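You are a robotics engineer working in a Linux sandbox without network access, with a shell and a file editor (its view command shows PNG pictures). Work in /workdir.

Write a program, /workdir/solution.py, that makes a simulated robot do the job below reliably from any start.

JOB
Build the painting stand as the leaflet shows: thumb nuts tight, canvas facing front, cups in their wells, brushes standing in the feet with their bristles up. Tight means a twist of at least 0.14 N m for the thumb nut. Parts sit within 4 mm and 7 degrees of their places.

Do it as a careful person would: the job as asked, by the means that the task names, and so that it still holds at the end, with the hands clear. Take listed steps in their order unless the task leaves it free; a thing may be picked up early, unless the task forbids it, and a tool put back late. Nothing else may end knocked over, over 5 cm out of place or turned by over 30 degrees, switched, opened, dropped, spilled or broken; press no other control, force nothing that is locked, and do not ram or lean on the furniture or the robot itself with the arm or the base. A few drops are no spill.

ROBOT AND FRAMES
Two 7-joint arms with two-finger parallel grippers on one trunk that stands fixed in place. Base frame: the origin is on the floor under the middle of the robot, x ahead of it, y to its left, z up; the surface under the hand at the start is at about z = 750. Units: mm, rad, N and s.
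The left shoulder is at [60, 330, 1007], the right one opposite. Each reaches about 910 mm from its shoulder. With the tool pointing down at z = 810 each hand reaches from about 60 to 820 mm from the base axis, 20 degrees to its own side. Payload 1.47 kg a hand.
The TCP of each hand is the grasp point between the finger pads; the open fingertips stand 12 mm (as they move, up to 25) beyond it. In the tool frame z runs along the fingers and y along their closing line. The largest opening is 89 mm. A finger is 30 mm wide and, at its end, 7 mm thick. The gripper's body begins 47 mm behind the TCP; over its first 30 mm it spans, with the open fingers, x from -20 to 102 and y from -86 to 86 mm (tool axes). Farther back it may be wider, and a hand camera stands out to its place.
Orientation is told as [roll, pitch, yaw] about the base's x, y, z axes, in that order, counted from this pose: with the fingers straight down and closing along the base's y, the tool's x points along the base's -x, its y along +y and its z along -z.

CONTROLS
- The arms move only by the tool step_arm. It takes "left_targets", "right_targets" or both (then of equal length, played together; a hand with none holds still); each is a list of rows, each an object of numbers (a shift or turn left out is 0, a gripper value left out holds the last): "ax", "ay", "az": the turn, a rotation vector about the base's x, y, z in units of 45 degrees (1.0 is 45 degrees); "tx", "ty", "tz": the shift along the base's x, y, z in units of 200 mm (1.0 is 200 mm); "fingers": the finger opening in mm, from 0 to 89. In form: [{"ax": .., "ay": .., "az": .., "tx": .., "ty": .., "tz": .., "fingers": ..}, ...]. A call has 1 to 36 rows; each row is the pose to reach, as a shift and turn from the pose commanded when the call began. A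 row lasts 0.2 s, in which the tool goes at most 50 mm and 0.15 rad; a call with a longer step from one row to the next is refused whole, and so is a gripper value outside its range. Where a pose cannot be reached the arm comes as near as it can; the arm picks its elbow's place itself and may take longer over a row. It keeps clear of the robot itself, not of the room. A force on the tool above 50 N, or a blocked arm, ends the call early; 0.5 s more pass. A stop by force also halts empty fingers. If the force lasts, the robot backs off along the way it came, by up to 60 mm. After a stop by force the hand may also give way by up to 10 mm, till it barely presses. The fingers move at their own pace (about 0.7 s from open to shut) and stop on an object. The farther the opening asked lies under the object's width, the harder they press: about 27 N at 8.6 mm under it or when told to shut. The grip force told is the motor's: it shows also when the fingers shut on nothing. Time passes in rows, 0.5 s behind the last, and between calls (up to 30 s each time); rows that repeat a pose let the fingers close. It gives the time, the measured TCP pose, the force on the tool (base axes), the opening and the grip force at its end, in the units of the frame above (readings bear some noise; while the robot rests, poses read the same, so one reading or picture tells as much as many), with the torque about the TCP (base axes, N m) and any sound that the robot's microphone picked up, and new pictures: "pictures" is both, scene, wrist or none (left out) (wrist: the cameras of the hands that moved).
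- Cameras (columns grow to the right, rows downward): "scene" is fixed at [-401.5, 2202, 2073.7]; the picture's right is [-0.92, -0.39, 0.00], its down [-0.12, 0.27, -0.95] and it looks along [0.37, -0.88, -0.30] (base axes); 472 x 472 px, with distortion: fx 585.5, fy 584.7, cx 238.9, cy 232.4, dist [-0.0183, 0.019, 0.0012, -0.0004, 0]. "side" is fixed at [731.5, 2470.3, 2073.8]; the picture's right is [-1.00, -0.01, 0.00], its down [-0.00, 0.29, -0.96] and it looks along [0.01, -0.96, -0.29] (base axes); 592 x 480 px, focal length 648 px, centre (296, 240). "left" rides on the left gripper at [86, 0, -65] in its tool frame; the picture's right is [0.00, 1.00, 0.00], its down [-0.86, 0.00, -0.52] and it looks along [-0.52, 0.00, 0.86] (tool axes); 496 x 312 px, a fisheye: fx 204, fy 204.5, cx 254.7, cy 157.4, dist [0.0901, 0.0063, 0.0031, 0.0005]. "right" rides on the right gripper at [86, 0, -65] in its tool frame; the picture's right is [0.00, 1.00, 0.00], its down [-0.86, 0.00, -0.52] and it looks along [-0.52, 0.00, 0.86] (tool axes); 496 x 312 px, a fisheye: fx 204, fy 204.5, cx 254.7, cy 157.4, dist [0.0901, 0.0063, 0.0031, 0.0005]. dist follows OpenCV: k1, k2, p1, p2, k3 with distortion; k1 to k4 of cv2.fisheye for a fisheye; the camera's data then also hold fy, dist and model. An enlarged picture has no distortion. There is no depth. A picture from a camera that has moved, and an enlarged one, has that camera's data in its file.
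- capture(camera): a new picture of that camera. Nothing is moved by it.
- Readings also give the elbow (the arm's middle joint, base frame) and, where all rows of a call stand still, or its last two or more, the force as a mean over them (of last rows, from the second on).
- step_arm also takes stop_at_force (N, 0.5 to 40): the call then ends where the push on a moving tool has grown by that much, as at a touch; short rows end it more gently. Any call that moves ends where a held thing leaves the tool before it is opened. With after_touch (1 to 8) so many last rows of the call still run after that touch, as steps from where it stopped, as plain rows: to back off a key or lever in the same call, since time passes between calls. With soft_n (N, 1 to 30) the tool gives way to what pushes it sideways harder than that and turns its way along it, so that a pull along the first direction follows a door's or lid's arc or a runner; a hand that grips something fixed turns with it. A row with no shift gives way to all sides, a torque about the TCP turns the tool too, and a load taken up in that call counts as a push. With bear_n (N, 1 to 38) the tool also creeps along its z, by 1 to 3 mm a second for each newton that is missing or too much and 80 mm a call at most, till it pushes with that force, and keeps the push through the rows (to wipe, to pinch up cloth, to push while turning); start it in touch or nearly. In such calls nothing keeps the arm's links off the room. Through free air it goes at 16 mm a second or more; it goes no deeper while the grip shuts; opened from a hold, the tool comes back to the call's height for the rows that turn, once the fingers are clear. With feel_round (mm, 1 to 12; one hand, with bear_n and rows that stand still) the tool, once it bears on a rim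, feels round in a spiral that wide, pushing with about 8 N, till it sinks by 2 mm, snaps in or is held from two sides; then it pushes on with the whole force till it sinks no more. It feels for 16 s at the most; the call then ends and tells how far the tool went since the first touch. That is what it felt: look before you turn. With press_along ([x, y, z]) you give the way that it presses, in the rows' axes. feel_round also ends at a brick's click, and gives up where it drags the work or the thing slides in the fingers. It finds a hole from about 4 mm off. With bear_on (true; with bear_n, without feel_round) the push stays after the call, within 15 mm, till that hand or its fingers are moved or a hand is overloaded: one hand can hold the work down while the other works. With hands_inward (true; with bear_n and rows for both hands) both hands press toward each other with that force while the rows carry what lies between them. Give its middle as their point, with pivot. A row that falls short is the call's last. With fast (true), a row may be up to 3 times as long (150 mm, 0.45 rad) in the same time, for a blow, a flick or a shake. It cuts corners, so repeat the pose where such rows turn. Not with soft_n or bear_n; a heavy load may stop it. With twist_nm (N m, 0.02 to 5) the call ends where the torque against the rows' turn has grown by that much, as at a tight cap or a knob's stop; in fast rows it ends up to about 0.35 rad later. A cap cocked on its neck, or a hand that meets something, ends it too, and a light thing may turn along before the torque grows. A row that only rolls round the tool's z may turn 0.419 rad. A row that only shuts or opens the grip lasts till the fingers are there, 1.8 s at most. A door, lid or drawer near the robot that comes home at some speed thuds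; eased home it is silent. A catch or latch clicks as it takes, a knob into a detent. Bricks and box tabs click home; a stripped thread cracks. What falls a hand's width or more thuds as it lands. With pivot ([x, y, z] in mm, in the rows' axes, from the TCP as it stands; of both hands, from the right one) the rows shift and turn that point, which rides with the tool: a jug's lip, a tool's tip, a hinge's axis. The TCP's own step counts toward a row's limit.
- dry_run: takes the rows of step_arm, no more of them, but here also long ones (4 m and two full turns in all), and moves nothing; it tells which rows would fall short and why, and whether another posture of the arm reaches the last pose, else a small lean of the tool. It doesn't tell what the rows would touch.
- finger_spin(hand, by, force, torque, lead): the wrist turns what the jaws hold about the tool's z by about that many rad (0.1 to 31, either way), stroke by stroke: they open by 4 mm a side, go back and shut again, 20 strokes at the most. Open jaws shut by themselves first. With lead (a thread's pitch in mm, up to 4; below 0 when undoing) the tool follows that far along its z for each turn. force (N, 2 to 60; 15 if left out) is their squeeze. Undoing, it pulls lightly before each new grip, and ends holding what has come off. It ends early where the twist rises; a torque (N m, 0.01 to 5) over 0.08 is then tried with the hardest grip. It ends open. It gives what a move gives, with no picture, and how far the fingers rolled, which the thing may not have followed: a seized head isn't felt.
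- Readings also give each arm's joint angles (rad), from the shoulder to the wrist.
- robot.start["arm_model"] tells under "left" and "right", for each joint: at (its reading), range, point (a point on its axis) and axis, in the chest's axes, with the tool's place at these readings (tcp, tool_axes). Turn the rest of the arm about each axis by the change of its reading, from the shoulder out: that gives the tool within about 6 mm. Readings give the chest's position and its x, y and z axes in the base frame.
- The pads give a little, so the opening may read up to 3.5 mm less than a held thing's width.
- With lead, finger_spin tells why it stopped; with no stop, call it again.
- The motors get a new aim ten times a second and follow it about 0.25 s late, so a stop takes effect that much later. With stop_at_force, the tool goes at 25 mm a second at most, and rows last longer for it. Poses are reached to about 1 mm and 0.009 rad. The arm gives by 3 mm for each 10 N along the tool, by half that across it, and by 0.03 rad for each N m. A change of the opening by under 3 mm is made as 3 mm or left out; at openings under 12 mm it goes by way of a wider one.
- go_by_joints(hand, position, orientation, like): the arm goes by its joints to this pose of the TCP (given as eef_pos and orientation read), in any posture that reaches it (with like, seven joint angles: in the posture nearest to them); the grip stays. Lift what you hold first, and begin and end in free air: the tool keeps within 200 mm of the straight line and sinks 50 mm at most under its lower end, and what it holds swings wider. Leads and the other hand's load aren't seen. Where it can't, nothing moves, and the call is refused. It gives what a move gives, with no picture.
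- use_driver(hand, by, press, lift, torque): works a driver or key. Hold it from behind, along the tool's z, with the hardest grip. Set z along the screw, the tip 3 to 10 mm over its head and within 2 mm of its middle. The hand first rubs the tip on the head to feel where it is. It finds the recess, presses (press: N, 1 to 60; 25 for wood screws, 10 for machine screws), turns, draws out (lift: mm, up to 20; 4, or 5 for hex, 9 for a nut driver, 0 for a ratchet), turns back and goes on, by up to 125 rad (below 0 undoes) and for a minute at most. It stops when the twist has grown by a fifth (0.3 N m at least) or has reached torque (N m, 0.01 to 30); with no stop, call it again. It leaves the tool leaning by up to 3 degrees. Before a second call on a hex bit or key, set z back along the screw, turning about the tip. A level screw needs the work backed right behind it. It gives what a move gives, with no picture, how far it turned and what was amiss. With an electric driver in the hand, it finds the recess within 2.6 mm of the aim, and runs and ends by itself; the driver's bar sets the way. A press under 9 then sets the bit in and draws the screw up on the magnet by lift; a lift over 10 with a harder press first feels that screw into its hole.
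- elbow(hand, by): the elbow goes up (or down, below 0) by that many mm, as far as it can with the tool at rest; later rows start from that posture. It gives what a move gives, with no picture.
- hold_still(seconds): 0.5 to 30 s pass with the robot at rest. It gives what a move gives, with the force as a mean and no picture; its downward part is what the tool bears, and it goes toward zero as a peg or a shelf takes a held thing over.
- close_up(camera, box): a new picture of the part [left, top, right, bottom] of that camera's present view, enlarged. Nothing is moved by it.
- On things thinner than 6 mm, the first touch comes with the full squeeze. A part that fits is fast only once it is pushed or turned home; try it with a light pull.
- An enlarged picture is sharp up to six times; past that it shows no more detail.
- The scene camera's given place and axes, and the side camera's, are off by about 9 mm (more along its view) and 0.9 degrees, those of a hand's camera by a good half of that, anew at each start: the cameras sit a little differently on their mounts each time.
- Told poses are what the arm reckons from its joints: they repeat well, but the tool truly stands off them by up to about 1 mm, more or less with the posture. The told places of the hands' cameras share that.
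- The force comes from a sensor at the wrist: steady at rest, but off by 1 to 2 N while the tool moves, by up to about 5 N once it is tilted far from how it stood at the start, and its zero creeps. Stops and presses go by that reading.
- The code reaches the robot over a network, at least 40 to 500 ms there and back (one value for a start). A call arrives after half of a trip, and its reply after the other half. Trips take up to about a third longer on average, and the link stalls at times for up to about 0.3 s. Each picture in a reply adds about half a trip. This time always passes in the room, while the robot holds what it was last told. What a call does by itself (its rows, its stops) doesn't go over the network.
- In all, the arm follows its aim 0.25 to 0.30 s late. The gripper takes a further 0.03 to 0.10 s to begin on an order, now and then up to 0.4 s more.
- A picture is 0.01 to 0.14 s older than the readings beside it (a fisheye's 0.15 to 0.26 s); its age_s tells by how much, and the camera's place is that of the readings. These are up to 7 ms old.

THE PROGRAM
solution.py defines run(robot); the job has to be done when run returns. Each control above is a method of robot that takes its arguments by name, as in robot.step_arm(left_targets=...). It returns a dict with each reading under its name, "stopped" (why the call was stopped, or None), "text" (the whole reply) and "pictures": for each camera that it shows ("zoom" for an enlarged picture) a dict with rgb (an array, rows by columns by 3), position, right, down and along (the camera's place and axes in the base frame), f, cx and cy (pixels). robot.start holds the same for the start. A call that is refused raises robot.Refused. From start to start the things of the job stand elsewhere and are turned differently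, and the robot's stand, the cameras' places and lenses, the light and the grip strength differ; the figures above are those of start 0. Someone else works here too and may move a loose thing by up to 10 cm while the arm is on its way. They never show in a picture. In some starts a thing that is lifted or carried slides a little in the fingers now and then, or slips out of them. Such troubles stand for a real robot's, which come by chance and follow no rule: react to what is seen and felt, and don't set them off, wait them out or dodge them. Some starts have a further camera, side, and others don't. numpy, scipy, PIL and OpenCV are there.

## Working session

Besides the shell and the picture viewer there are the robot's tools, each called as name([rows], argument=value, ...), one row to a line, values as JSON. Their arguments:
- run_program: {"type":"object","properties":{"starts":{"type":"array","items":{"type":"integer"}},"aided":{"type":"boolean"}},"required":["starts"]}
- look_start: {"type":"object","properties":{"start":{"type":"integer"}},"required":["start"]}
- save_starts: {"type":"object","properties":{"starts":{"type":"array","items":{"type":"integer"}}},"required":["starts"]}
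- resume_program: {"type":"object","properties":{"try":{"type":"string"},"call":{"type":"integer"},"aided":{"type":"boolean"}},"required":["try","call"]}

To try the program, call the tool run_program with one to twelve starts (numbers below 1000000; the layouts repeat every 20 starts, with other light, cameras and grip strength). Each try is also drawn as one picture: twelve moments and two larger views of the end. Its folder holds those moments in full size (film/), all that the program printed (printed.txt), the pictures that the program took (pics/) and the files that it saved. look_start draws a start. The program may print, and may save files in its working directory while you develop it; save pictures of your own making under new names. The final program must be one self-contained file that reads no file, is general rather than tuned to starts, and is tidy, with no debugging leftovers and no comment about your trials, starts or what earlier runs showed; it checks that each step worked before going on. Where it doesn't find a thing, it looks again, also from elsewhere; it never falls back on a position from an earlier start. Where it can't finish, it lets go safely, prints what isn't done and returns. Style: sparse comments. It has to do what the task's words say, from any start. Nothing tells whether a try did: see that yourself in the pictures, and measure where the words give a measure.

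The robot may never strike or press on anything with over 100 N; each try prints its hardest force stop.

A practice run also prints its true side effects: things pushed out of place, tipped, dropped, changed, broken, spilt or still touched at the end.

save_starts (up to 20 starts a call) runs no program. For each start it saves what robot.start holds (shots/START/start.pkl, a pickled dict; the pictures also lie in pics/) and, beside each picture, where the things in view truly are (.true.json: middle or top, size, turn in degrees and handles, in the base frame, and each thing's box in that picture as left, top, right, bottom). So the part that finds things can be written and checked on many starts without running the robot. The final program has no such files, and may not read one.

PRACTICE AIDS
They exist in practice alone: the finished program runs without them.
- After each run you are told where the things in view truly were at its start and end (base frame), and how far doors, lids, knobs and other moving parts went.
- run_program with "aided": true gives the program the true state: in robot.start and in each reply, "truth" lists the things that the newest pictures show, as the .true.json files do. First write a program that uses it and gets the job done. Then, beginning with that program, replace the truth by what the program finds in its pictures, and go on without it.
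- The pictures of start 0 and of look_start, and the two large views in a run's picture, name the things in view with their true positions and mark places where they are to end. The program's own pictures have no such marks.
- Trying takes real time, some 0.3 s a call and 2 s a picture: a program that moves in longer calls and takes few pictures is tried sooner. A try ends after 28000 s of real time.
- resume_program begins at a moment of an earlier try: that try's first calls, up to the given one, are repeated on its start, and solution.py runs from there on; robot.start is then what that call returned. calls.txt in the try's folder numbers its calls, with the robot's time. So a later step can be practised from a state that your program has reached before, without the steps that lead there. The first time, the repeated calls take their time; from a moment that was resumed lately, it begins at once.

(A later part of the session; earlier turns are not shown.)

```bash
cd /workdir && cat src/80_job.py
```

```text
# ---------------------------------------------------------------- the job

class Seat:
    """A place in the stand. Its part comes down into it from the first of the levels and can catch at each of them;
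    it first meets its hosts at the spots. The fingers leave it to slide the last of the way, the drop, by itself.
    A shaky part can be knocked out again till the keeper's part is in."""

    def __init__(self, rig, title, place, hosts, levels, spots, drop=0.0):
        self.rig, self.title, self.kind = rig, title, KIT[title.split()[-1]]
        self.place, self.hosts, self.levels, self.stroke = np.array(place, float), hosts, levels, levels[0]
        self.spots, self.drop, self.attempts = np.array(spots, float), drop, 0
        self.part = self.keeper = None
        self.screwed, self.shaky = self.kind.name == 'nut', self.kind.name in ('canvas', 'washer', 'cup', 'brush')
        self.slack = 0 if self.screwed else np.clip(levels[-1] - 4, 0, 12)

    @property
    def nominal(self):
        return self.rig.beam.home @ pose(self.place)

    @property
    def parts(self):
        return [host.part for host in self.hosts]

    def frame(self, lift=0.0):
        """The part's pose that far over the seat, as the hosts really stand."""
        entry = raised(self.nominal, self.stroke)
        spots = apply(entry, self.spots)
        moves = [host.part.T @ inv(host.nominal) for host in self.hosts]
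        real = np.array([apply(move, spot) for move, spot in zip(itertools.cycle(moves), spots)])
        yaw = turn_of(moves[0])[2]
        if len(moves) > 1:
            yaw = cross(unit(spots[0] - spots[1]), unit(real[0] - real[1]))[2]
        entry = nudged(entry, np.r_[0, 0, 0, 0, 0, 0 if self.kind.round else yaw])
        return pose((real - apply(entry, self.spots)).mean(0) + (lift - self.stroke) * Z) @ entry

    def height(self, part):
        return part.place[2] - self.frame()[2, 3]

    def is_under(self, part, within=8):
        return norm(part.place[:2] - self.frame()[:2, 3]) < within and self.height(part) > -5

    def take_in(self, part):
        self.part, part.built, part.home, part.hosts = part, True, self.nominal, self.parts
        shift_stand(self.rig, {})


def leaflet(rig):
    """The seats in the leaflet's order."""
    sides = {'left': 1, 'right': -1}
    base = Seat(rig, 'beam', (0, 0, 0), [], [0], [])
    base.part = rig.beam

    def pair(name, x, y, z, hosts, *more):
        return [Seat(rig, f'{side} {name}', (x, s * y, z), [host], *more) for (side, s), host in zip(sides.items(), hosts)]

    def on_posts(name, x, z, levels, bottom):
        return Seat(rig, name, (x, 0, z), posts, levels, [(-x, s * POST_Y, bottom) for s in sides.values()])

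    feet = pair('foot', 0, FOOT_Y, 13, [base] * 2, [32, 19.7, 12], [(-24, 0, -13), (24, 0, -13)])
    posts = pair('post', 0, POST_Y, 117, [base] * 2, [26], [(0, 0, -111)])
    blocks = pair('block', 0, POST_Y, 47, posts, [196, 174], [(0, 0, -15)])
    ledge = on_posts('ledge', -5.5, 69, [166, 144], -7)
    canvas = Seat(rig, 'canvas', (-17, 0, 118), [ledge], [8], [(0, 66, -50), (0, -66, -50)])
    clamp = on_posts('clamp', -12.5, 170, [65, 43, 5], -7)
    rail = on_posts('rail', 0, 212, [22], -6)
    mast = Seat(rig, 'mast', (0, 0, 126), [rail], [212, 171, 70, 26], [(0, 0, -120)])
    washers = pair('washer', 0, POST_Y, 220, posts, [10], [(0, 0, -2)], 3.0)
    nuts = pair('nut', 0, POST_Y, 229.5, posts, [6], [(0, 0, -7.5)])
    cups = pair('cup', -6, WELL_Y, 82, [ledge] * 2, [8], [(0, 0, -14)])
    brushes = pair('brush', BRUSH_X, FOOT_Y, 70, feet, [21], [(0, 0, -65)])
    for seat, keeper in zip([canvas, *washers], [clamp, *nuts]):
        seat.keeper = keeper
    return [*feet, *posts, *blocks, ledge, canvas, clamp, rail, mast, *washers, *nuts, *cups, *brushes]


OVER, PUSH, TWIST, ATTEMPTS = 3.0, 2.8, 0.22, 14


def line_up(plan, seat, lift, watched, reach):
    """Brings the held part to that height over its seat, as exactly as the arm allows."""
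    arm, part = plan.arm, plan.part
    for allowed in (0.5, 0.5, 1.5, 1.5, 2.5):
        measure(arm, apply(raised(part.T, -2), seat.spots), watched, reach)
        wanted, reach = seat.frame(lift), 1.5
        miss, askew_by = apply(wanted, seat.spots) - apply(part.T, seat.spots), twist_between(part.T, wanted)[3:]
        dev.log('off', miss.ravel(), askew_by * 1e3)
        tilt = norm(askew_by[:2 if part.kind.round else 3]) / 0.012
        off = max(norm(miss[:, :2]).max(), 0.5 * tilt)
        if off > 0.5:
            release_height(plan, seat)
            if tilt < 1 and norm(np.ptp(miss[:, :2], axis=0)) < 0.6:
                wanted = pose(miss.mean(0)) @ part.T
            arm.shift(wanted @ inv(arm.hold), **({'stop_at_force': 5} if off > 3 else {}))
            check_grip(plan)
        if off < allowed:
            return
    raise Trouble(f'the {part.kind.name} can not be lined up with its place')


def release_height(plan, seat):
    """How near to its seat the hand can bring the part, the way that it holds it."""
    arm = plan.arm
    hand, things = hand_boxes(plan.width, GAPE).at(inv(arm.hold)), Room(arm).things
    for lift in np.arange(seat.drop, seat.slack + 0.1):
        if hand.at(seat.frame(lift)).gap(things) > (-0.5 if lift + 1 > seat.slack else 0.5):
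            return lift
    raise Trouble(f'the {seat.kind.name} has slid too far in the fingers')


def bring_over(plan, seat):
    """Carries the part to just over its seat, with the other hand watching; tells whether that hand does."""
    arm = plan.arm
    travel(arm, plan.put)
    check_grip(plan)
    measure(arm, apply(seat.frame(seat.stroke + HOVER / 2), seat.spots), False, 5)
    seated = seat.frame(release_height(plan, seat)) @ inv(arm.hold)
    arm.move(seat.frame(seat.stroke + HOVER / 2) @ inv(arm.hold), 15, stop_at_force=6)
    check_grip(plan)
    arm.move(seat.frame(seat.stroke + 5) @ inv(arm.hold), 2, stop_at_force=4)
    path = arm.chain.follow(through([arm.T, seated, pose(plan.put_way) @ seated]), arm.q[None])[0][0]
    watched = watch(arm, seat.parts, apply(seat.frame(seat.stroke), seat.spots), [arm.q, *path])
    dev.log('watched', watched, arm.other.T[:3, 3], arm.other.T[:3, 2])
    check_grip(plan)
    line_up(plan, seat, seat.stroke + 5, watched, 3)
    return watched


def push_home(plan, seat, watched):
    """Lowers the part into its seat; where it catches, it is felt in, or looked at and set right.
    Tells whether it went as far as the hand can take it."""
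    arm, part = plan.arm, plan.part
    arm.rest()
    best, fruitless, zero = np.inf, 0, arm.force
    while fruitless < 7:
        height, home = seat.height(part), seat.stroke - 1 if seat.screwed else release_height(plan, seat)
        depth = height - home + (OVER if seat.screwed or not home else 0)
        stopped = sink(arm, depth, [height - level for level in seat.levels + [home]], PUSH + 0.3 * fruitless)
        check_grip(plan)
        left = seat.height(part) - home
        dev.log('descent', bool(stopped), 'left', left, 'home', float(home), arm.force - zero, arm.torque)
        best, fruitless = min(best, left), 0 if left < best - 3 else fruitless + 1
        if left < 1.5 or fruitless > 0 and left + home < min(seat.slack, 5):
            return left < 1.5
        if fruitless % 2 == 0:
            feel(arm, 1.5 + 0.25 * fruitless, 0.2 / max(norm(seat.spots[0, :2]), 24), zero)
            dev.log('wiggled', seat.height(part) - home, arm.force - zero)
        else:
            arm.move(raised(arm.aim, 2.5))
            line_up(plan, seat, seat.height(part), watched, 3)
    raise Trouble(f'the {seat.title} does not go in')


def tighten(plan, seat):
    """Screws the held nut down; tells whether it got tight."""
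    arm = plan.arm
    park(arm.other)
    while seat.height(plan.part) > -4:
        reply = arm.call('finger_spin', hand=arm.name, by=25.0, torque=TWIST, lead=1.0)
        arm.aim = arm.T.copy()
        dev.log('spun', reply['stopped'], seat.height(plan.part), arm.width, reply['text'][-700:], list(reply))
        if reply['stopped']:
            return 'torque asked' in reply['stopped']
    return False


def sits_in(seat, part, views):
    """Whether the views show the part in its seat. If they show it near by, it is taken to be there."""
    rig = seat.rig
    spots, look = apply(seat.frame(), seat.spots), ((2, 2, 3, 0.02, 0.02, 0.02), None, views, [part])
    dev.keep('after', (seat, part, views))
    fits = [fit_with(rig, spots, part.kind, seat.frame(), *look, 3, True)]
    if fits[0][0].score < 0.85:
        fits += [fit_with(rig, spots, part.kind, T, *look, 6, False) for T in (seat.frame(), part.T)]
    body, stand = max(fits, key=lambda f: f[0].worth)
    dev.draw('after', body.traces, views)
    if body.score > 0.45:
        shift_stand(rig, stand)
        part.T = body.T
    off = twist_between(seat.frame(), body.T)
    dev.log('after', seat.title, off * dev.K, [round(float(f[0].score), 2) for f in fits], [round(float(b.score), 2) for b in stand.values()], apply(inv(rig.beam.T), part.place))
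    return body.score > 0.45 and norm(off[:2]) < 3.6 and -OVER < off[2] < 2.5 and norm(off[3:5 if part.kind.round else 6]) < 5 * DEG


def build_in(plan, seat):
    arm, part, watched = plan.arm, plan.part, False
    take(plan)
    if part.lift:
        watched = bring_over(plan, seat)
        home = push_home(plan, seat, watched)
    if seat.screwed:
        home, watched = tighten(plan, seat), False
    let_go(plan)
    if seat.screwed and not home:
        raise Trouble(f'the {seat.title} does not get tight')
    groups = np.r_[part.boxes.corners(), around(part.place, 35)], around(apply(part.T, seat.spots).mean(0), 45)
    if not (home and sits_in(seat, part, both_views(arm, groups, watched))
            or sits_in(seat, part, close_looks(seat.rig, part))):
        raise Trouble(f'the {seat.title} does not sit in its place')
    seat.take_in(part)


def find_again(seat, part):
    """Looks for a part that is not where it was: in its seat if it was last over that, else all around."""
    rig, last = seat.rig, part.T
    if seat.is_under(part, 30):
        for lift in [0] + [level for level in seat.levels if 8 < level < seat.height(part) + 3]:
            part.T = seat.frame(lift)
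            if inspect(rig, part):
                return
    rig.parts.remove(part)
    near = np.clip(last[:3, 3], rig.middle - (110, 420, 0), rig.middle + (150, 420, 0))
    dev.log('search', part.kind.name, near)
    search(rig, [part.kind], [[near + 110 * Y, near - 110 * Y], *whole_table(rig)])


def loose_parts(seat):
    """The loose parts that would suit the seat, once it is sure how each of them lies."""
    rig, kind = seat.rig, seat.kind
    for _ in range(4):
        parts = [p for p in rig.parts if p.kind is kind and not p.built]
        if not parts and not search(rig, [kind], whole_table(rig)):
            seat.attempts = max(seat.attempts, ATTEMPTS - 1)
            break
        for part in parts:
            if not part.sure and not inspect(rig, part):
                find_again(seat, part)
        parts = [p for p in rig.parts if p.kind is kind and not p.built]
        if parts and all(p.sure for p in parts):
            return [p for p in parts if seat.is_under(p)] or parts
    raise Trouble(f'no loose {kind.name} is to be found')


def choose(seat, parts):
    """The best plan for one of the parts: to the seat, or else to a spot where it can be taken anew.
    None if a part had to be rolled over or slid clear first."""
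    rig, goal, stroke = seat.rig, seat.frame(seat.drop), seat.stroke - seat.drop
    for part in parts:
        part.lift = LIFT
        if seat.is_under(part):
            threaded = seat.screwed and seat.height(part) < seat.stroke - 1 and part.T[2, 2] > 0.99
            part.lift = 0 if threaded else max(LIFT, seat.stroke - seat.height(part) + HOVER)
    plans = [plan for part in parts if (plan := best_plan(rig, part, goal, stroke, seat.spots))]
    if plans:
        return min(plans, key=lambda plan: plan.cost)
    for gape in GAPE, SLIT:
        liftable = [part for part in parts if can_lift(rig, part, gape)]
        for way, part in itertools.product((detour, handover, clear_away), liftable):
            if plan := way(rig, part, goal, stroke, gape):
                return plan
    if any(way(rig, part) for way, part in itertools.product((roll_over, slide), parts)):
        return None
    parts[0].sure = False
    raise Trouble(f'the {seat.kind.name} can not be gripped where it lies')


def attempt(seat):
    """One go at building a part into the seat; tells whether it went without trouble."""
    plan = None
    try:
        parts = loose_parts(seat)
        if seat.is_under(parts[0]) and not seat.screwed and sits_in(seat, parts[0], close_looks(seat.rig, parts[0])):
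            seat.take_in(parts[0])
            return True
        plan = choose(seat, parts)
        dev.plan(plan)
        if plan and plan.stroke:
            build_in(plan, seat)
        elif plan:
            take(plan)
            set_down(plan)
        return True
    except Trouble as trouble:
        print(f'{seat.title}: {trouble}')
        dev.log('TROUBLE', seat.title, trouble)
        with noted():
            recover(seat, plan, trouble)
        return False


@contextlib.contextmanager
def noted():
    """Tells of a trouble and goes on."""
    try:
        yield
    except Trouble as trouble:
        print(f'Trouble: {trouble}.')
        dev.log('TROUBLE noted', trouble)


def recover(seat, plan, trouble):
    """Gets the hands empty and clear, and finds a part that has got lost."""
    lost = isinstance(trouble, Lost)
    if plan and not lost:
        plan.part.failed.append((plan.arm, plan.start @ plan.grasp))
    for holder in filter(None, (plan, plan and plan.giver)):
        try:
            if holder.arm.load:
                put_aside(holder)
                lost = False
        except Lost:
            lost = True
        except Trouble:
            unload(holder)
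    for arm in seat.rig.arms:
        open_up(arm)
        if isinstance(trouble, NoWay):
            with contextlib.suppress(NoWay):
                park(arm)
    if lost:
        find_again(seat, plan.part)


def review(seat):
    """Looks whether the part still sits in the seat, and counts it as loose again if not."""
    part = seat.part
    seat.part, part.built, part.sure = None, False, False
    if not any(sits_in(seat, part, close_looks(seat.rig, part, count)) for count in (1, 2)):
        raise Trouble(f'the {seat.title} has left its place')
    seat.take_in(part)


def build(seats):
    """Fills the seats in their order. After a mishap it looks at the parts that nothing holds yet."""
    while seat := next((seat for seat in seats if seat.part is None), None):
        if seat.attempts >= ATTEMPTS:
            raise Trouble(f'the {seat.title} could not be built in')
        dev.log('=====', seat.title)
        seat.attempts += 1
        if not attempt(seat):
            for built in seats:
                if built.part and built.shaky and not (built.keeper and built.keeper.part):
                    with noted():
                        review(built)
        dev.keep(seat.title.replace(' ', '_'), (seat.rig, seats))


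def run(robot):
    dev.robot = robot = dev.wrap(robot)
    rig, seats = Rig(robot), []
    try:
        first = find_beam(rig)
        seats = leaflet(rig)
        calibrate(first)
        calibrate(first.other)
        find_leaflet(rig)
        search(rig, STOCK, whole_table(rig), wary=False)
        rig.furnish()
        build(seats)
    except Trouble as trouble:
        print(f'Stopped: {trouble}.')
        dev.log('STOPPED', trouble)
    for arm in rig.arms:
        with noted():
            park(arm)
    undone = [seat.title for seat in seats if seat.part is None]
    print('The stand is built.' if seats and not undone else f'Not done: {", ".join(undone) or "all of it"}.')
```

```bash
cd /workdir && cat src/70_act.py
```

```text
# ---------------------------------------------------------------- handling

SWAY, HANDY = (1.5, 0.005), (450, 0)
LEAN, GIVE = 3.0, 0.18


class Lost(Trouble):
    """A part is not where it was thought to be."""

    def __init__(self, part, how):
        super().__init__(f'the {part.kind.name} {how}')
        self.part = part


def check_grip(plan):
    arm = plan.arm
    if arm.width < plan.shut + 2:
        arm.load = None
        raise Lost(plan.part, 'is not between the fingers')


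def take(plan):
    """Looks at the part once more from just before it, grips it and lifts it."""
    arm, part, rig = plan.arm, plan.part, plan.arm.rig
    if plan.giver:
        take(plan.giver)
        travel(arm.other, plan.giver.put)
        check_grip(plan.giver)
        part.inspected = measure(arm.other, part.place[None], False, 5)
        plan.start = part.T
    else:
        park(arm.other)
    travel(arm, plan.pick)
    open_up(arm)
    other_hand = hand_boxes(arm.other.width).at(arm.other.T)
    touch = apply(plan.start @ plan.grasp, tip_of(plan.width) * Z)
    views = arm.close_ups(np.r_[part.boxes.corners(), around(touch, 30)], around(touch, 22))
    sigma = (3, 3, 0.2, 0.001, 0.001, 0.03) if part.flat else (3, 3, 2, 0.03, 0.03, 0.03)
    body = Body(part.kind, plan.start, sigma, shaded=True)
    body.traces = fit([body], views, rig.blind(part) + other_hand + part.kind.props_at(plan.start), 5)
    dev.draw('take', body.traces, views)
    dev.keep('take', (plan, views))
    dev.log('take', part.kind.name, twist_between(plan.start, body.T) * dev.K, body.score)
    if body.score < (0.35 if part.inspected else 0.6):
        part.sure = False
        raise Lost(part, 'is not where it was') if part.inspected or body.score < 0.3 else Trouble(f'the {part.kind.name} lies askew')
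    part.T = plan.start = body.T
    at = part.T @ plan.grasp
    if hand_boxes(plan.width, plan.gape).at(at).gap(Room(arm, [part]).things + other_hand) < -0.7:
        raise Trouble(f'there is no room to grip the {part.kind.name} there')
    arm.rows([pose(plan.pick_way) @ at] * 2, fingers=plan.width + plan.gape)
    arm.move(pose(0.4 * plan.pick_way) @ at, 12)
    arm.move(at, stop_at_force=7)
    dev.log('down', 'stopped' if 'stopped in' in dev.text else None, twist_between(at, arm.T) * dev.K, arm.force)
    part.sure = part.inspected = False
    if norm(arm.T[:3, 3] - at[:3, 3]) > 2.5:
        arm.move(pose(plan.pick_way) @ at)
        raise Trouble(f'the fingers met something on their way to the {part.kind.name}')
    arm.grip(plan.shut)
    dev.log('gripped', arm.width, arm.force, arm.torque)
    if not plan.shut + 2 < arm.width < plan.width + 2.5:
        arm.grip(max(arm.width, plan.width) + plan.gape)
        arm.move(pose(plan.pick_way) @ at)
        raise Trouble(f'the fingers did not close on the {part.kind.name} as they should')
    arm.load, arm.hold = part, inv(arm.T) @ part.T
    arm.hold[1, 3] = inv(plan.grasp)[1, 3]
    part.flat = False
    if plan.giver:
        let_go(plan.giver)
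        park(arm.other)
    else:
        arm.move(raised(arm.aim, part.lift), 15)
    dev.log('lifted', arm.width, arm.force, arm.torque)
    check_grip(plan)


def watch(arm, hosts, spots, postures):
    """Brings the other hand's camera to where it shows the spots best; tells whether it could."""
    rig, other = arm.rig, arm.other
    spot = spots.mean(0)
    eyes = spot + sphere_of_eyes((15, 30, 48), np.array([160, 230]) + 0.3 * norm(spots - spot).max())
    room = Room(other, postures=postures)
    eyes = eyes[room.boxes.distance(eyes).min(1) > 35]
    hand = hand_boxes(arm.width).at(arm.T)
    cost = norm(eyes - spot) / 150 + 0.001 * norm(eyes - other.chain.point[0])
    for group in ([arm.load], hosts):
        seen = sum(in_sight(p, spots, 30, eyes, rig.blind(p) + hand) for p in group)
        cost -= 1.5 * np.log((seen + 1) / (seen.max() + 1))
    own = unit(spot - apply(arm.T, CAMERA[:3, 3]))
    ways = unit(spot - eyes)
    cost += 2 * (ways @ own) ** 2 + 1.5 * (unit(ways[:, :2]) @ own[:2]) ** 2
    return visit(other, vantages(other, spot, eyes, cost, room, spots))


def both_views(arm, groups, watched):
    views = arm.close_ups(*groups)
    if arm.station:
        arm.station.firm = True
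    if watched:
        views += arm.other.close_ups(*groups)
        if arm.other.station:
            arm.other.station.firm = False
            arm.other.station.blind = blind_boxes(arm.other.width).at(arm.other.T) + hand_boxes(arm.width).at(arm.T)
    return views


def fit_with(rig, spots, shape, T, sigma, axes, views, blind, reach, firmly):
    """Fits a part together with the built parts near the spots, each of which is tied to those that it sits on.
    If firmly, the part stays at T till the rest has settled. Gives its body, and theirs by part."""
    parts = [p for p in rig.parts if p.built and p.boxes.distance(spots).min() < 70]
    for part in parts:
        parts += [host for host in part.hosts if host not in parts]
    stand = {p: Body(p.kind, p.T, p.kind.play, shaded=True) for p in parts}
    for part, body in stand.items():
        body.ties = [(stand[host], inv(host.home) @ part.home) for host in part.hosts] or [(None, part.home)]
    blind = rig.blind(*blind, *parts)
    if firmly:
        fit([Body(shape, T, 0.004 * np.array(sigma), axes, True), *stand.values()], views, blind, reach, SWAY)
    body = Body(shape, T, sigma, axes, True)
    body.traces = fit([body, *stand.values()], views, blind, 1.3 if firmly else reach, SWAY)
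    body.worth += 0.02 * firmly * body.count
    return body, stand


def shift_stand(rig, stand):
    """Takes these built parts to be where they were seen, and the others to sit as they should."""
    for part in sorted((p for p in rig.parts if p.built), key=lambda p: bool(p.hosts)):
        move = rig.beam.T @ inv(rig.beam.home) if part.hosts else np.eye(4)
        part.T = stand[part].T if part in stand else move @ part.home


def measure(arm, spots, watched, reach):
    """Finds how the held part sits in the fingers and where the stand is near the spots; tells whether it saw the part."""
    rig, part = arm.rig, arm.load
    groups = [around(spot, 22) for spot in spots] + [np.r_[part.boxes.corners(), around(spots.mean(0), 60)]]
    views = both_views(arm, groups, watched)
    dev.keep('measure', (arm, spots, views, reach))
    shape = part.kind.scaled((arm.width / 16, 1, 1)) if part.kind.name == 'canvas' else part.kind
    play = (1, 0.2, 1, 0.002, 0.02, 0.002), arm.T[:3, :3]
    fits = [fit_with(rig, spots, shape, part.T, *play, views, [part], reach, True)]
    if fits[0][0].score < 0.88:
        fits.append(fit_with(rig, spots, shape, part.T, *play, views, [part], max(reach, 4), False))
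    plain = max((held for held, _ in fits), key=lambda b: b.worth)
    if plain.score < 0.72:
        pads = arm.T @ pose((tip_of(arm.width) - 10) * Z)
        slides = ([pose((x, 0, z)) for x in (0, -7, 7) for z in (0, -7, 7)] + [spin(t * X) for t in (-0.1, 0.1)]
                  + [spin(t * Y) for t in (-0.4, -0.2, -0.08, 0.08, 0.2, 0.4)])
        poses = [pads @ slide @ inv(pads) @ part.T for slide in slides] + [raised(part.T, -far) for far in (14, 20)]
        rivals = [Body(shape, T, *play, True) for T in poses]
        for rival in rivals:
            fit([rival], views, rig.blind(part), 6)
        best = max(rivals, key=lambda b: (b.count > 0.6 * plain.count, b.worth))
        rival, stand = fit_with(rig, spots, shape, best.T, *play, views, [part], 3, False)
        rival.worth -= 0.04 * rival.count + 8
        if rival.count > 0.6 * plain.count and rival.score > 0.5:
            fits.append((rival, stand))
    held, stand = max(fits, key=lambda f: f[0].worth)
    dev.draw('measure', held.traces, views, len(groups))
    dev.log('measure', [round(float(f[0].score), 2) for f in fits], *[f'{p.kind.name} {(twist_between(p.T, b.T) * dev.K).round(1)} {b.score:.2f}' for p, b in [(part, held), *stand.items()]], (views[-1].station.sway * dev.K).round(1) if watched else '')
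    shift_stand(rig, stand)
    if held.score > 0.4:
        part.T, arm.hold = held.T, inv(arm.T) @ held.T
    return held.score > 0.4


def sink(arm, depth, marks, force):
    """Lowers the tool by the depth or till it meets something, slowly near the marks where it may."""
    steps = [0.0]
    while steps[-1] < depth:
        free = min((mark - 3.5 - steps[-1] for mark in marks if mark + 3.5 > steps[-1]), default=0)
        steps.append(min(steps[-1] + np.clip(free, 0.8, 10), depth))
    arm.rest()
    return arm.rows([raised(arm.aim, -step) for step in steps[1:]], stop_at_force=force)


def feel(arm, radius, twist, zero):
    """Leans lightly on the held part and leads it round a slow spiral, twisting it a little, till it sinks.
    zero is the force that is read in free air."""
    start, centre, top, t, path = arm.aim, arm.load.place.copy(), arm.T[2, 3], 0.0, []
    while (r := 0.5 + 0.14 * t) < radius:
        move = pose(centre + (r * np.cos(t), r * np.sin(t), 0), turn(twist * np.sin(0.8 * len(path)) * Z))
        path.append(move @ pose(-centre) @ start)
        t += 0.42 / r
    for piece in [path[k:k + 4] for k in range(0, len(path), 4)] + [between(path[-1], start, 0.5)]:
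        arm.rows([raised(T, arm.aim[2, 3] - T[2, 3]) for T in piece], bear_n=max(LEAN + zero[2], 1), press_along=[0, 0, -1])
        dev.log('   feel', arm.T[:3, 3] - start[:3, 3], arm.force - zero)
        if arm.T[2, 3] < top - 2.5:
            break
    arm.rest()
    arm.move(pose(GIVE * (arm.force - zero)) @ arm.aim)


def let_go(plan):
    arm = plan.arm
    if arm.width < plan.width + GAPE - 3:
        arm.grip(plan.width + GAPE)
    arm.load = None
    arm.move(pose(plan.put_way) @ arm.aim, 12)
    open_up(arm)


def free_spots(rig, part, T):
    """Poses like T at which the part would rest on a clear piece of the board, the handiest first."""
    others = Boxes.join([rig.props] + [p.boxes for p in rig.parts if p is not part])
    flat = laid_flat(part.kind, T, rig.middle[2])
    poses = np.array([pose(np.r_[rig.middle[:2] + (x, y) - flat[:2, 3], 0]) @ flat
                      for x in range(-100, 101, 20) for y in range(-380, 381, 20)])
    corners = placed(part.kind.solid, poses).corners().reshape(len(poses), -1, 3)[..., :2] - rig.middle[:2]
    gaps = gaps_at(part.kind.solid, poses, others, 60).min(1)
    cost = norm(poses[:, :2, 3] - HANDY) / 6 - gaps
    cost[(gaps < 14) | (np.abs(corners) > (118, 405)).any((1, 2))] = np.inf
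    while np.isfinite(cost).any():
        best = poses[cost.argmin()]
        apart = norm(poses[:, :2, 3] - best[:2, 3])
        cost += np.where(apart < 50, np.inf, np.maximum(300 - apart, 0) / 4)
        yield best


def set_down(plan):
    """Puts the held part on the board at the plan's goal."""
    arm, part, rig = plan.arm, plan.part, plan.arm.rig
    travel(arm, plan.put)
    check_grip(plan)
    measure(arm, part.place[None], False, 5)
    arm.move(raised(plan.goal, 6) @ inv(arm.hold))
    sink(arm, 9, [6], 3)
    let_go(plan)
    views = arm.close_ups(np.r_[part.boxes.corners(), around(part.place, 30)])
    body = settled(part.kind, laid_flat(part.kind, part.T, rig.middle[2]), views, rig.blind(part), 5, None, FLAT)
    dev.draw('set_down', body.traces, views)
    dev.log('set down', twist_between(plan.goal, body.T) * dev.K, body.score)
    part.T, part.flat, part.sure = body.T, True, body.score > 0.6


def put_aside(plan):
    """Takes the held part away from the stand and lays it on the board."""
    arm, part, rig = plan.arm, plan.part, plan.arm.rig
    check_grip(plan)
    if plan.stroke and norm(part.place[:2] - plan.goal[:2, 3]) < 30:
        arm.move(raised(arm.aim, max(plan.goal[2, 3] + plan.stroke + HOVER - part.place[2], 0)), 8)
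    park(arm.other)
    room, like = Room(arm, [part], []), plan.goal if plan.giver else plan.start
    for drop, yaw in itertools.product((0, 6, 14), (0, 90, -90, 180)):
        for goal in itertools.islice(free_spots(rig, part, spin(yaw * DEG * Z) @ like), 8):
            aside = Plan(arm, part, plan.start, inv(arm.hold), plan.width, raised(goal, drop), 0.0)
            if aside.can_put(room, arm.q):
                return set_down(aside)
    raise Trouble(f'there is no place to put the {part.kind.name} down')


def unload(plan):
    """Lowers the held part right where it is till it touches, and lets go."""
    arm = plan.arm
    sink(arm, 400, [500], 4)
    plan.put_way, plan.part.sure = 45 * unit(Z - arm.T[:3, 2]), False
    let_go(plan)
```

```bash
cd /workdir && cat src/75_shift.py
```

```text
# ---------------------------------------------------------------- parts that lie awkwardly

FIST = hand_boxes(0)
FIST_ROOM = np.where(np.arange(len(FIST)) < 4, 1.5, 5)
CLASP, SHOVE = 9.0, 8.0
STANDOFF, STEP, STEPS = 4.0, 6.0, (2, 3, 5, 8, 15, 24, 35)


@contextlib.contextmanager
def imagined(part, T):
    real, part.T = part.T, T
    try:
        yield
    finally:
        part.T = real


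def resting_poses(rig, part):
    """Poses in which the part can rest on the free board, the upright ones first."""
    kind, ups = part.kind, []
    size = kind.high - kind.low
    for up in (Z, X, -X, Y, -Y, -Z):
        steady = size[up == 0].min() > 0.1 * abs(size @ up)
        if steady and not any(S[:3, :3] @ up @ other > 0.99 for S in kind.turns for other in ups):
            ups.append(up)
            way = kind.way(up_to(up))
            spots = [free_spots(rig, part, spin((yaw * DEG - np.arctan2(way[1], way[0])) * Z) @ up_to(up))
                     for yaw in ((0,) if kind.round and up[2] else (90, 0, 270, 180, 45, 135))]
            yield from itertools.islice((T for T in itertools.chain(*itertools.zip_longest(*spots)) if T is not None),
                                        6 if len(spots) == 1 else 12)


def can_lift(rig, part, gape=GAPE):
    """Whether a hand can take the part from where it lies."""
    return best_plan(rig, part, raised(part.T, 0 if gape == GAPE else 2 * LIFT), gape=gape) is not None


def detour(rig, part, goal, stroke, gape):
    """A plan to set the part down where and how it can be taken anew for its seat; or None."""
    for stop in resting_poses(rig, part):
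        with imagined(part, stop):
            onward = best_plan(rig, part, goal, stroke)
        if onward and (plan := best_plan(rig, part, stop, gape=gape) or best_plan(rig, part, raised(stop, 6), gape=gape)):
            return plan
    return None


def clear_away(rig, part, goal, stroke, gape):
    """A plan to lay the part on a free piece of the board just as it lies now; or None."""
    for stop in itertools.islice(free_spots(rig, part, part.T), 4):
        if norm(stop[:3, 3] - part.place) > 40 and (plan := best_plan(rig, part, stop, gape=gape)):
            return plan
    return None


def free_grasps(part, T, lifts, things, fancy, gape):
    """A varied choice of the grasps for which there is room with the part at T, the best first: poses, widths, costs."""
    grasps, widths, middles, base = grasps_of(part.kind)
    turns = np.array(part.kind.turns[::max(len(part.kind.turns) // 4, 1)])
    held = turns[:, None] @ grasps
    costs = (base + leaning(T @ turns, grasps) + fancy(held, middles @ turns[:, :3, :3].transpose(0, 2, 1))).ravel()
    held, widths = held.reshape(-1, 4, 4), np.tile(widths, len(turns))
    for lift in lifts:
        k = np.nonzero(costs < 20)[0]
        costs[k] += hand_costs(raised(T @ held[k], lift), widths[k], things, gape) / len(lifts)
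    k = np.argsort(costs)[:(costs < 20).sum()]
    depths = (held[k, :3, 3] * held[k, :3, 2]).sum(1)
    keys = np.c_[held[k, :3, :3].reshape(-1, 9) / 0.5, held[k, :3, 3] / 25, depths / 2.5].round()
    k = k[np.sort(np.unique(keys, axis=0, return_index=True)[1])[:300]]
    return held[k], widths[k], costs[k]


def can_meet(giver, plan, rooms):
    """Finds a pose in the air at which the part can change hands; tells whether there is one."""
    rig, both = plan.arm.rig, (giver, plan)
    apart = apply(giver.grasp, -120 * Z) - apply(plan.grasp, -120 * Z)
    across = spin(-giver.arm.side * 90 * DEG * X) @ up_to(unit(apart))
    places = np.array([pose((x, 0, rig.middle[2] + z), turn(t * DEG * Y)) @ across
                       for x, z in ((rig.middle[0] - 40, 380), (420, 340)) for t in range(0, 360, 45)])
    costs = sum(reachable(p.arm, places @ p.grasp, rooms[p.arm], p.arm.q)[1].min(1) for p in both)
    for T in places[np.argsort(costs)[:min(np.isfinite(costs).sum(), 4)]]:
        giver.goal = plan.start = T
        giver.put_way, plan.pick_way = (-45 * (T @ p.grasp)[:3, 2] for p in both)
        giver.put = posture_for(rooms[giver.arm], [T @ giver.grasp, pose(giver.put_way) @ T @ giver.grasp], giver.pick)
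        plan.pick = posture_for(rooms[plan.arm], [pose(plan.pick_way) @ T @ plan.grasp, T @ plan.grasp], plan.put)
        if giver.put is not None and plan.pick is not None:
            body = Boxes.join([plan.part.kind.solid] + [hand_boxes(OPEN).at(p.grasp) for p in both]).at(T)
            if body.gap(rooms[plan.arm].things) > 20 and Room(plan.arm, [plan.part], [giver.put]).links(plan.pick[None])[0] > 12:
                return True
    return False


def handover(rig, part, goal, stroke, gape):
    """A plan in which one hand picks the part up and passes it to the other for its seat; or None."""
    rooms = {arm: Room(arm, [part], []) for arm in rig.arms}
    things = rooms[rig.arms[0]].things
    picks, widths, costs = free_grasps(part, part.T, (0, LIFT), things, lambda *_: 0, gape)
    puts = free_grasps(part, goal, np.linspace(0, stroke, int(stroke / 45) + 2), things, part.kind.fancy, GAPE)
    pairs = []
    for grasp, width, cost in zip(*puts) if len(picks) else ():
        taker = Boxes.join(hand_boxes(width, GAPE).at(grasp @ pose(-back * Z)) for back in (0, 15, 30, 45))
        total = cost + costs + hand_costs(picks, widths, taker.grown(0.8))
        pairs += [(total[k], picks[k], widths[k], grasp, width) for k in np.argsort(total)[:3] if np.isfinite(total[k])]
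    for (cost, *pair), arm in itertools.product(sorted(pairs, key=lambda p: p[0])[:40], nearest_first(rig, part.place)):
        giver = Plan(arm, part, part.T, *pair[:2], None, 0.0, gape)
        plan = Plan(arm.other, part, None, *pair[2:], goal, stroke)
        if giver.can_pick(rooms[arm]) and plan.can_put(rooms[plan.arm], plan.arm.q) and can_meet(giver, plan, rooms):
            plan.giver, plan.cost = giver, cost
            return plan
    return None


def rollers(part, out, frames):
    """Tool poses that keep the side of the shut fingers flat against the end that faces out, and turn with it."""
    for share, camera in itertools.product((0.35, 0.28, 0.43, 0.2, 0.5, 0.58), (-1, 1)):
        along = unit(cross(out, cross(out, (1 - share) * frames[0, 2, :3] + share * frames[-1, 2, :3])))
        yield frames @ pose(out * (part.kind.high + 15.5) + (2.5 - tip_of(0)) * along,
                            np.c_[camera * out, cross(along, camera * out), along])


def pivots(part, out, frames):
    """Tool poses that keep a corner of the shut fingers against the end that faces out, and let it turn."""
    way = unit(frames[0, :3, :3] @ out * (1, 1, 0))
    for tilt, yaw in itertools.product((0, 20, -20), (165, 195, 15, -15)):
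        R = turn(tilt * DEG * way) @ turn(11 * DEG * cross(Z, way)) @ turn(yaw * DEG * Z) @ np.c_[way, cross(-Z, way), -Z]
        tips = FIST[[0, 1]].corners() @ R.T
        yield np.array([pose(apply(T, out * part.kind.high) - tips[(tips @ way).argmin()] + 0.1 * abs(tilt) * Z, R) for T in frames])


def followed(room, paths):
    """Those of the shut hand's paths that the arm can go, each with its postures."""
    for poses in paths:
        poses = np.array([raised(poses[0], LIFT), *poses, raised(poses[-1], 2 * LIFT)])
        if (gaps_at(FIST.grown((3, 0, 0)), poses, room.things, 6) > FIST_ROOM).all():
            q = posture_for(room, list(poses), room.arm.q)
            if q is not None:
                yield poses[1:-1], room.arm.chain.follow(poses, q[None])[0][0]


def clasp_plan(rig, part):
    """How both hands can clasp a canvas that lies flat, too wide for one hand, and roll it up on edge:
    its poses, its axis, and per arm the tool's poses and the first posture. Or None."""
    kind, start = part.kind, part.T
    if kind.name != 'canvas' or abs(start[2, 0]) < 0.85:
        return None
    rooms = [Room(arm, [part], []) for arm in rig.arms]
    ways = [(axis, pose(shift * X) @ start @ spin(roll * DEG * axis)) for shift in (0, -40, 40)
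            for axis in (Y, -Y, Z, -Z) for roll in (90, -90) if start[1, :3] @ axis > 0.2]
    for axis, rolled in sorted(ways, key=lambda way: -round(way[1][2, 2])):
        rolled = laid_flat(kind, rolled, rig.ground(rolled[:3, 3]))
        frames = np.array([start] + through([start, raised(start, 35), raised(rolled, 25), rolled], 12))
        if gaps_at(kind.solid, frames[2:], rooms[0].things, 2).min() < 0.5:
            continue
        for styles in ((pivots, rollers), (rollers, pivots))[::-1 if part.place[1] > rig.middle[1] else 1]:
            left, right = (list(itertools.islice(followed(room, style(part, room.arm.side * axis, frames)), 3))
                           for room, style in zip(rooms, styles))
            for (A, p), (B, q) in itertools.product(left, right):
                if all(FIST.at(a).gap(FIST.at(b)) > 10 for a, b in zip(A, B)) and all(
                        Room(rig.arms[0], [part], [q[k]]).links(p[k, None])[0] > 8 for k in range(0, len(p), 2)):
                    return frames, axis, (A, B), (p[0], q[0])
    return None


def roll_over(rig, part):
    """Rolls the part up between both hands; tells whether there was a way to."""
    plan = clasp_plan(rig, part)
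    if plan is None:
        return False
    frames, axis, paths, first = plan
    way, right = part.T[:3, :3] @ axis, rig.arms[1]
    dev.log('roll', part.kind.name, part.place, frames[-1][2, :3], axis, *[p[k, :3, 2] for p in paths for k in (0, -1)])
    for arm in rig.arms:
        park(arm)
    for arm, q in zip(rig.arms, first):
        arm.grip(0)
        travel(arm, q)
    part.sure = part.flat = False
    for arm, poses in zip(rig.arms, paths):
        beside = pose(3 * arm.side * way) @ poses[0]
        arm.move(raised(beside, 20))
        arm.move(beside, stop_at_force=6)
        dev.log('beside', twist_between(beside, arm.T) * dev.K, arm.force)
    rows = {f'{arm.name}_targets': [row_for(part.T, T @ inv(poses[0]) @ part.T) for T in [poses[0]] * 8 + list(poses)]
            for arm, poses in zip(rig.arms, paths)}
    right.call('step_arm', **rows, pivot=(part.place - right.T[:3, 3]).tolist(), bear_n=CLASP, hands_inward=True)
    dev.log('rolled', *[twist_between(p[-1], a.T) * dev.K for a, p in zip(rig.arms, paths)], *[a.force for a in rig.arms], dev.text[:300])
    part.T = frames[-1]
    right.call('step_arm', **{f'{arm.name}_targets': [row_for(part.T, pose(far * arm.side * way) @ part.T) for far in (1, 2, 4, 7)]
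                              for arm in rig.arms})
    for arm in rig.arms:
        arm.aim = arm.T.copy()
        arm.move(raised(arm.aim, 2 * LIFT))
        open_up(arm)
    return True


def touches(part):
    """Spots at which the part can be pushed, each with the level way into it there and the ways to lead it."""
    corners, way = part.boxes.corners() - part.place, part.kind.way(part.T)
    small = np.ptp(corners @ way) < 60
    for bearing in np.arange(0, 360, 22.5 if small else 90):
        into = turn(bearing * DEG * Z) @ way
        side = cross(Z, into)
        wide = np.ptp(corners @ side)
        slants = (0,) if small or wide > 60 else (0, 3, -3, 6, -6, 12, -12, 22, -22, 38, -38)
        for aside in (0, -0.4, 0.4) if wide > 60 else (0,):
            yield (part.place + (corners @ into).min() * into + aside * wide * side, into,
                   [turn(slant * DEG * Z) @ into for slant in slants])


def pushed(rig, part, spot, way, walls):
    """The part's poses, step by step, while that spot of it is led along the way; they end where it would jam.
    If it leans on something, it falls flat once it has come away from that."""
    kind, radius, (front, _, floor) = part.kind, part.kind.high.max(), part.boxes.corners().min(0)
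    T = first = laid_flat(kind, part.T, floor - 2, True)
    least, propped = min(kind.solid.at(T).gap(walls), 1) - 0.7, walls.distance([part.place]).min() + 8
    poses, far = [part.T], max(norm(T[:2, 3] - HANDY), 520)
    while len(poses) <= STEPS[-1]:
        lever = cross(Z, spot - T[:3, 3]) / radius
        shift = np.linalg.solve(np.eye(3) + np.outer(lever, lever), STEP * way)
        T, spot = nudged(T, np.r_[shift, lever @ shift / radius * Z]), spot + STEP * way
        swerves = np.array([pose(spot) @ spin(t / radius * Z) @ pose(-spot) @ T for t in (0, 0.5, -0.5, 1.5, -1.5)])
        free = gaps_at(kind.solid, swerves, walls, 3).min(1) > least
        T = swerves[free.argmax()]
        corners, moved = apply(T, kind.solid.corners()), T @ inv(first) @ part.T
        if not free.any() or corners[:, 0].min() < min(front - 1, rig.middle[0] - TABLE_X + 15) or norm(T[:2, 3] - HANDY) > far:
            break
        leans = not part.flat and walls.distance([moved[:3, 3]]).min() < propped
        poses.append(moved if leans else laid_flat(kind, T, min(floor, max(map(rig.ground, corners)))))
    return poses


def cramped(rig, kind, T, walls):
    """How much room a hand that came straight down on the part at T would lack at best.
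    Room that one more push to the side would win counts, too, and so does an easy reach."""
    corners, way = apply(T, kind.pinches[0][1].corners()), kind.way(T)
    side, length = cross(Z, way), np.ptp(corners @ way)
    width, spot = min(np.ptp(corners @ side), 100), np.r_[corners.mean(0)[:2], corners[:, 2].max() - 9]
    sites = np.array(list(itertools.product((-0.42, 0, 0.42), (0, -7, 7, -14, 14, -28, 28), (1, -1))))
    hands = np.array([pose(spot + share * length * way + aside * side + tip_of(width) * Z, np.c_[s * way, -s * side, -Z])
                      for share, aside, s in sites])
    lack = (np.maximum(2 * FIST_ROOM - gaps_at(hand_boxes(width, GAPE), hands, walls, 10), 0).sum(1) + 0.3 * np.abs(sites[:, 1])).min()
    split, apart = len(set(map(rig.ground, corners))) > 1, min(walls.distance([T[:3, 3]]).min(), 28)
    return lack + 6 * split - apart / 8 + norm(spot[:2] - HANDY) / 60


def fists_behind(rig, part, spot, into):
    """Tool poses, the upright ones first, that put the shut fingertips just before the spot and over the ground."""
    corners, side, poses = part.boxes.corners(), cross(Z, into), []
    floor = max(corners[:, 2].min() - 6, *map(rig.ground, (spot - 8 * into, spot)))
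    for tilt, bearing, yaw in itertools.product((0, 15, 35), range(0, 360, 45), (90, 270, 0, 180)):
        if tilt or not bearing:
            R = turn(tilt * DEG * turn(bearing * DEG * Z) @ into) @ turn(yaw * DEG * Z) @ np.c_[into, -side, -Z]
            tips = FIST[[0, 1]].corners() @ R.T
            poses += [pose(np.r_[spot[:2], floor + high - tips[:, 2].min()] - ((tips @ into).max() + STANDOFF) * into
                           + (aside - (tips @ side).mean()) * side, R) for aside in (0, 5, -5, 12, -12) for high in (1.5, 4.5)]
    poses = np.array(poses)
    poses = poses[(gaps_at(FIST, poses, part.boxes, 4).min(1) > 2) & (part.flat or floor < spot[2] - 3)]
    probes = Boxes([spot + s * side for s in (-1.5, 1.5)], [(0.1, 0.1, np.ptp(corners[:, 2]) / 2 - 2)] * 2)
    for probe in probes[[0]], probes[[1]]:
        poses = poses[gaps_at(FIST[:4], pose(9 * into) @ poses, probe, 1).min(1, initial=1) < 0]
    return poses


def push_plan(rig, part):
    """The push after which the part can be taken, or else the most promising one; or None.
    It is an arm, its posture over the start, the spot, the stroke and the part's poses on the way."""
    rooms = [Room(arm, [part], []) for arm in nearest_first(rig, part.place)]
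    things, options, makeshifts = rooms[0].things, [], []
    walls = things[things.corners().reshape(-1, 8, 3)[..., 2].max(1) > part.boxes.corners()[:, 2].min() + 4]
    for spot, into, ways in touches(part):
        fists = with_room(fists_behind(rig, part, spot, into), [0 * Z, LIFT * Z], things)
        for way in ways if len(fists) else ():
            if not any(norm(spot - at) < 6 and angle(way, stroke) < 0.2 for at, stroke in rig.pushes):
                poses = pushed(rig, part, spot, way, walls)
                options += [(cramped(rig, part.kind, poses[k], walls), spot, (STANDOFF + STEP * k) * way, poses[:k + 1], fists)
                            for k in STEPS if k < len(poses)]
    for cost, spot, stroke, poses, fists in sorted(options, key=lambda option: option[0] + norm(option[2]) / 70):
        fists = with_room(fists, [stroke, stroke + LIFT * Z, *np.linspace(0 * Z, stroke, len(poses) // 3 + 2)[1:-1]], things)
        for at, room in itertools.product(fists[:12], rooms):
            q = posture_for(room, [raised(at, LIFT), at, pose(stroke) @ at, pose(stroke + LIFT * Z) @ at], room.arm.q)
            if q is not None:
                with imagined(part, poses[-1]):
                    if can_lift(rig, part, SLIT) or clasp_plan(rig, part):
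                        return room.arm, q, spot, stroke, poses
                makeshifts.append((cost - norm(stroke) / 50, (room.arm, q, spot, stroke, poses)))
                break
        if len(makeshifts) == 20:
            break
    return min(makeshifts, key=lambda makeshift: makeshift[0], default=(0, None))[1]


def with_room(poses, shifts, things):
    """Those poses of the shut hand at which it has room, also when it is shifted in any of these ways."""
    for shift in shifts:
        poses = poses[(gaps_at(FIST, pose(shift) @ poses, things, 6) > FIST_ROOM).all(1)]
    return poses


def slide(rig, part):
    """Pushes the part with shut fingers to where it has more room; tells whether there was a way to."""
    push = push_plan(rig, part)
    if push is None:
        return False
    arm, q, spot, stroke, poses = push
    dev.log('push', part.kind.name, arm.name, part.place, spot - part.place, stroke, arm.chain.forward(q)[0][0, :3, :3].T.ravel())
    rig.pushes.append((spot, stroke))
    park(arm.other)
    arm.grip(0)
    travel(arm, q)
    above, part.sure, part.flat = arm.aim, False, False
    if sink(arm, LIFT, [LIFT - 12, LIFT - 5, LIFT], 3):
        arm.move(raised(arm.aim, 1.5))
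    dev.log('down', twist_between(above, arm.T) * dev.K, arm.force)
    if arm.T[2, 3] < above[2, 3] - LIFT + 4:
        arm.move(pose(stroke) @ arm.aim, 10, stop_at_force=SHOVE)
        gone = (arm.T - above)[:3, 3] @ unit(stroke)
        dev.log('pushed', gone, arm.force)
        part.T = poses[int(np.clip(round((gone - STANDOFF) / STEP), 0, len(poses) - 1))]
        arm.move(pose(-min(gone, STANDOFF) * unit(stroke)) @ arm.aim)
    arm.move(raised(arm.aim, LIFT), 15)
    open_up(arm)
    return True
```

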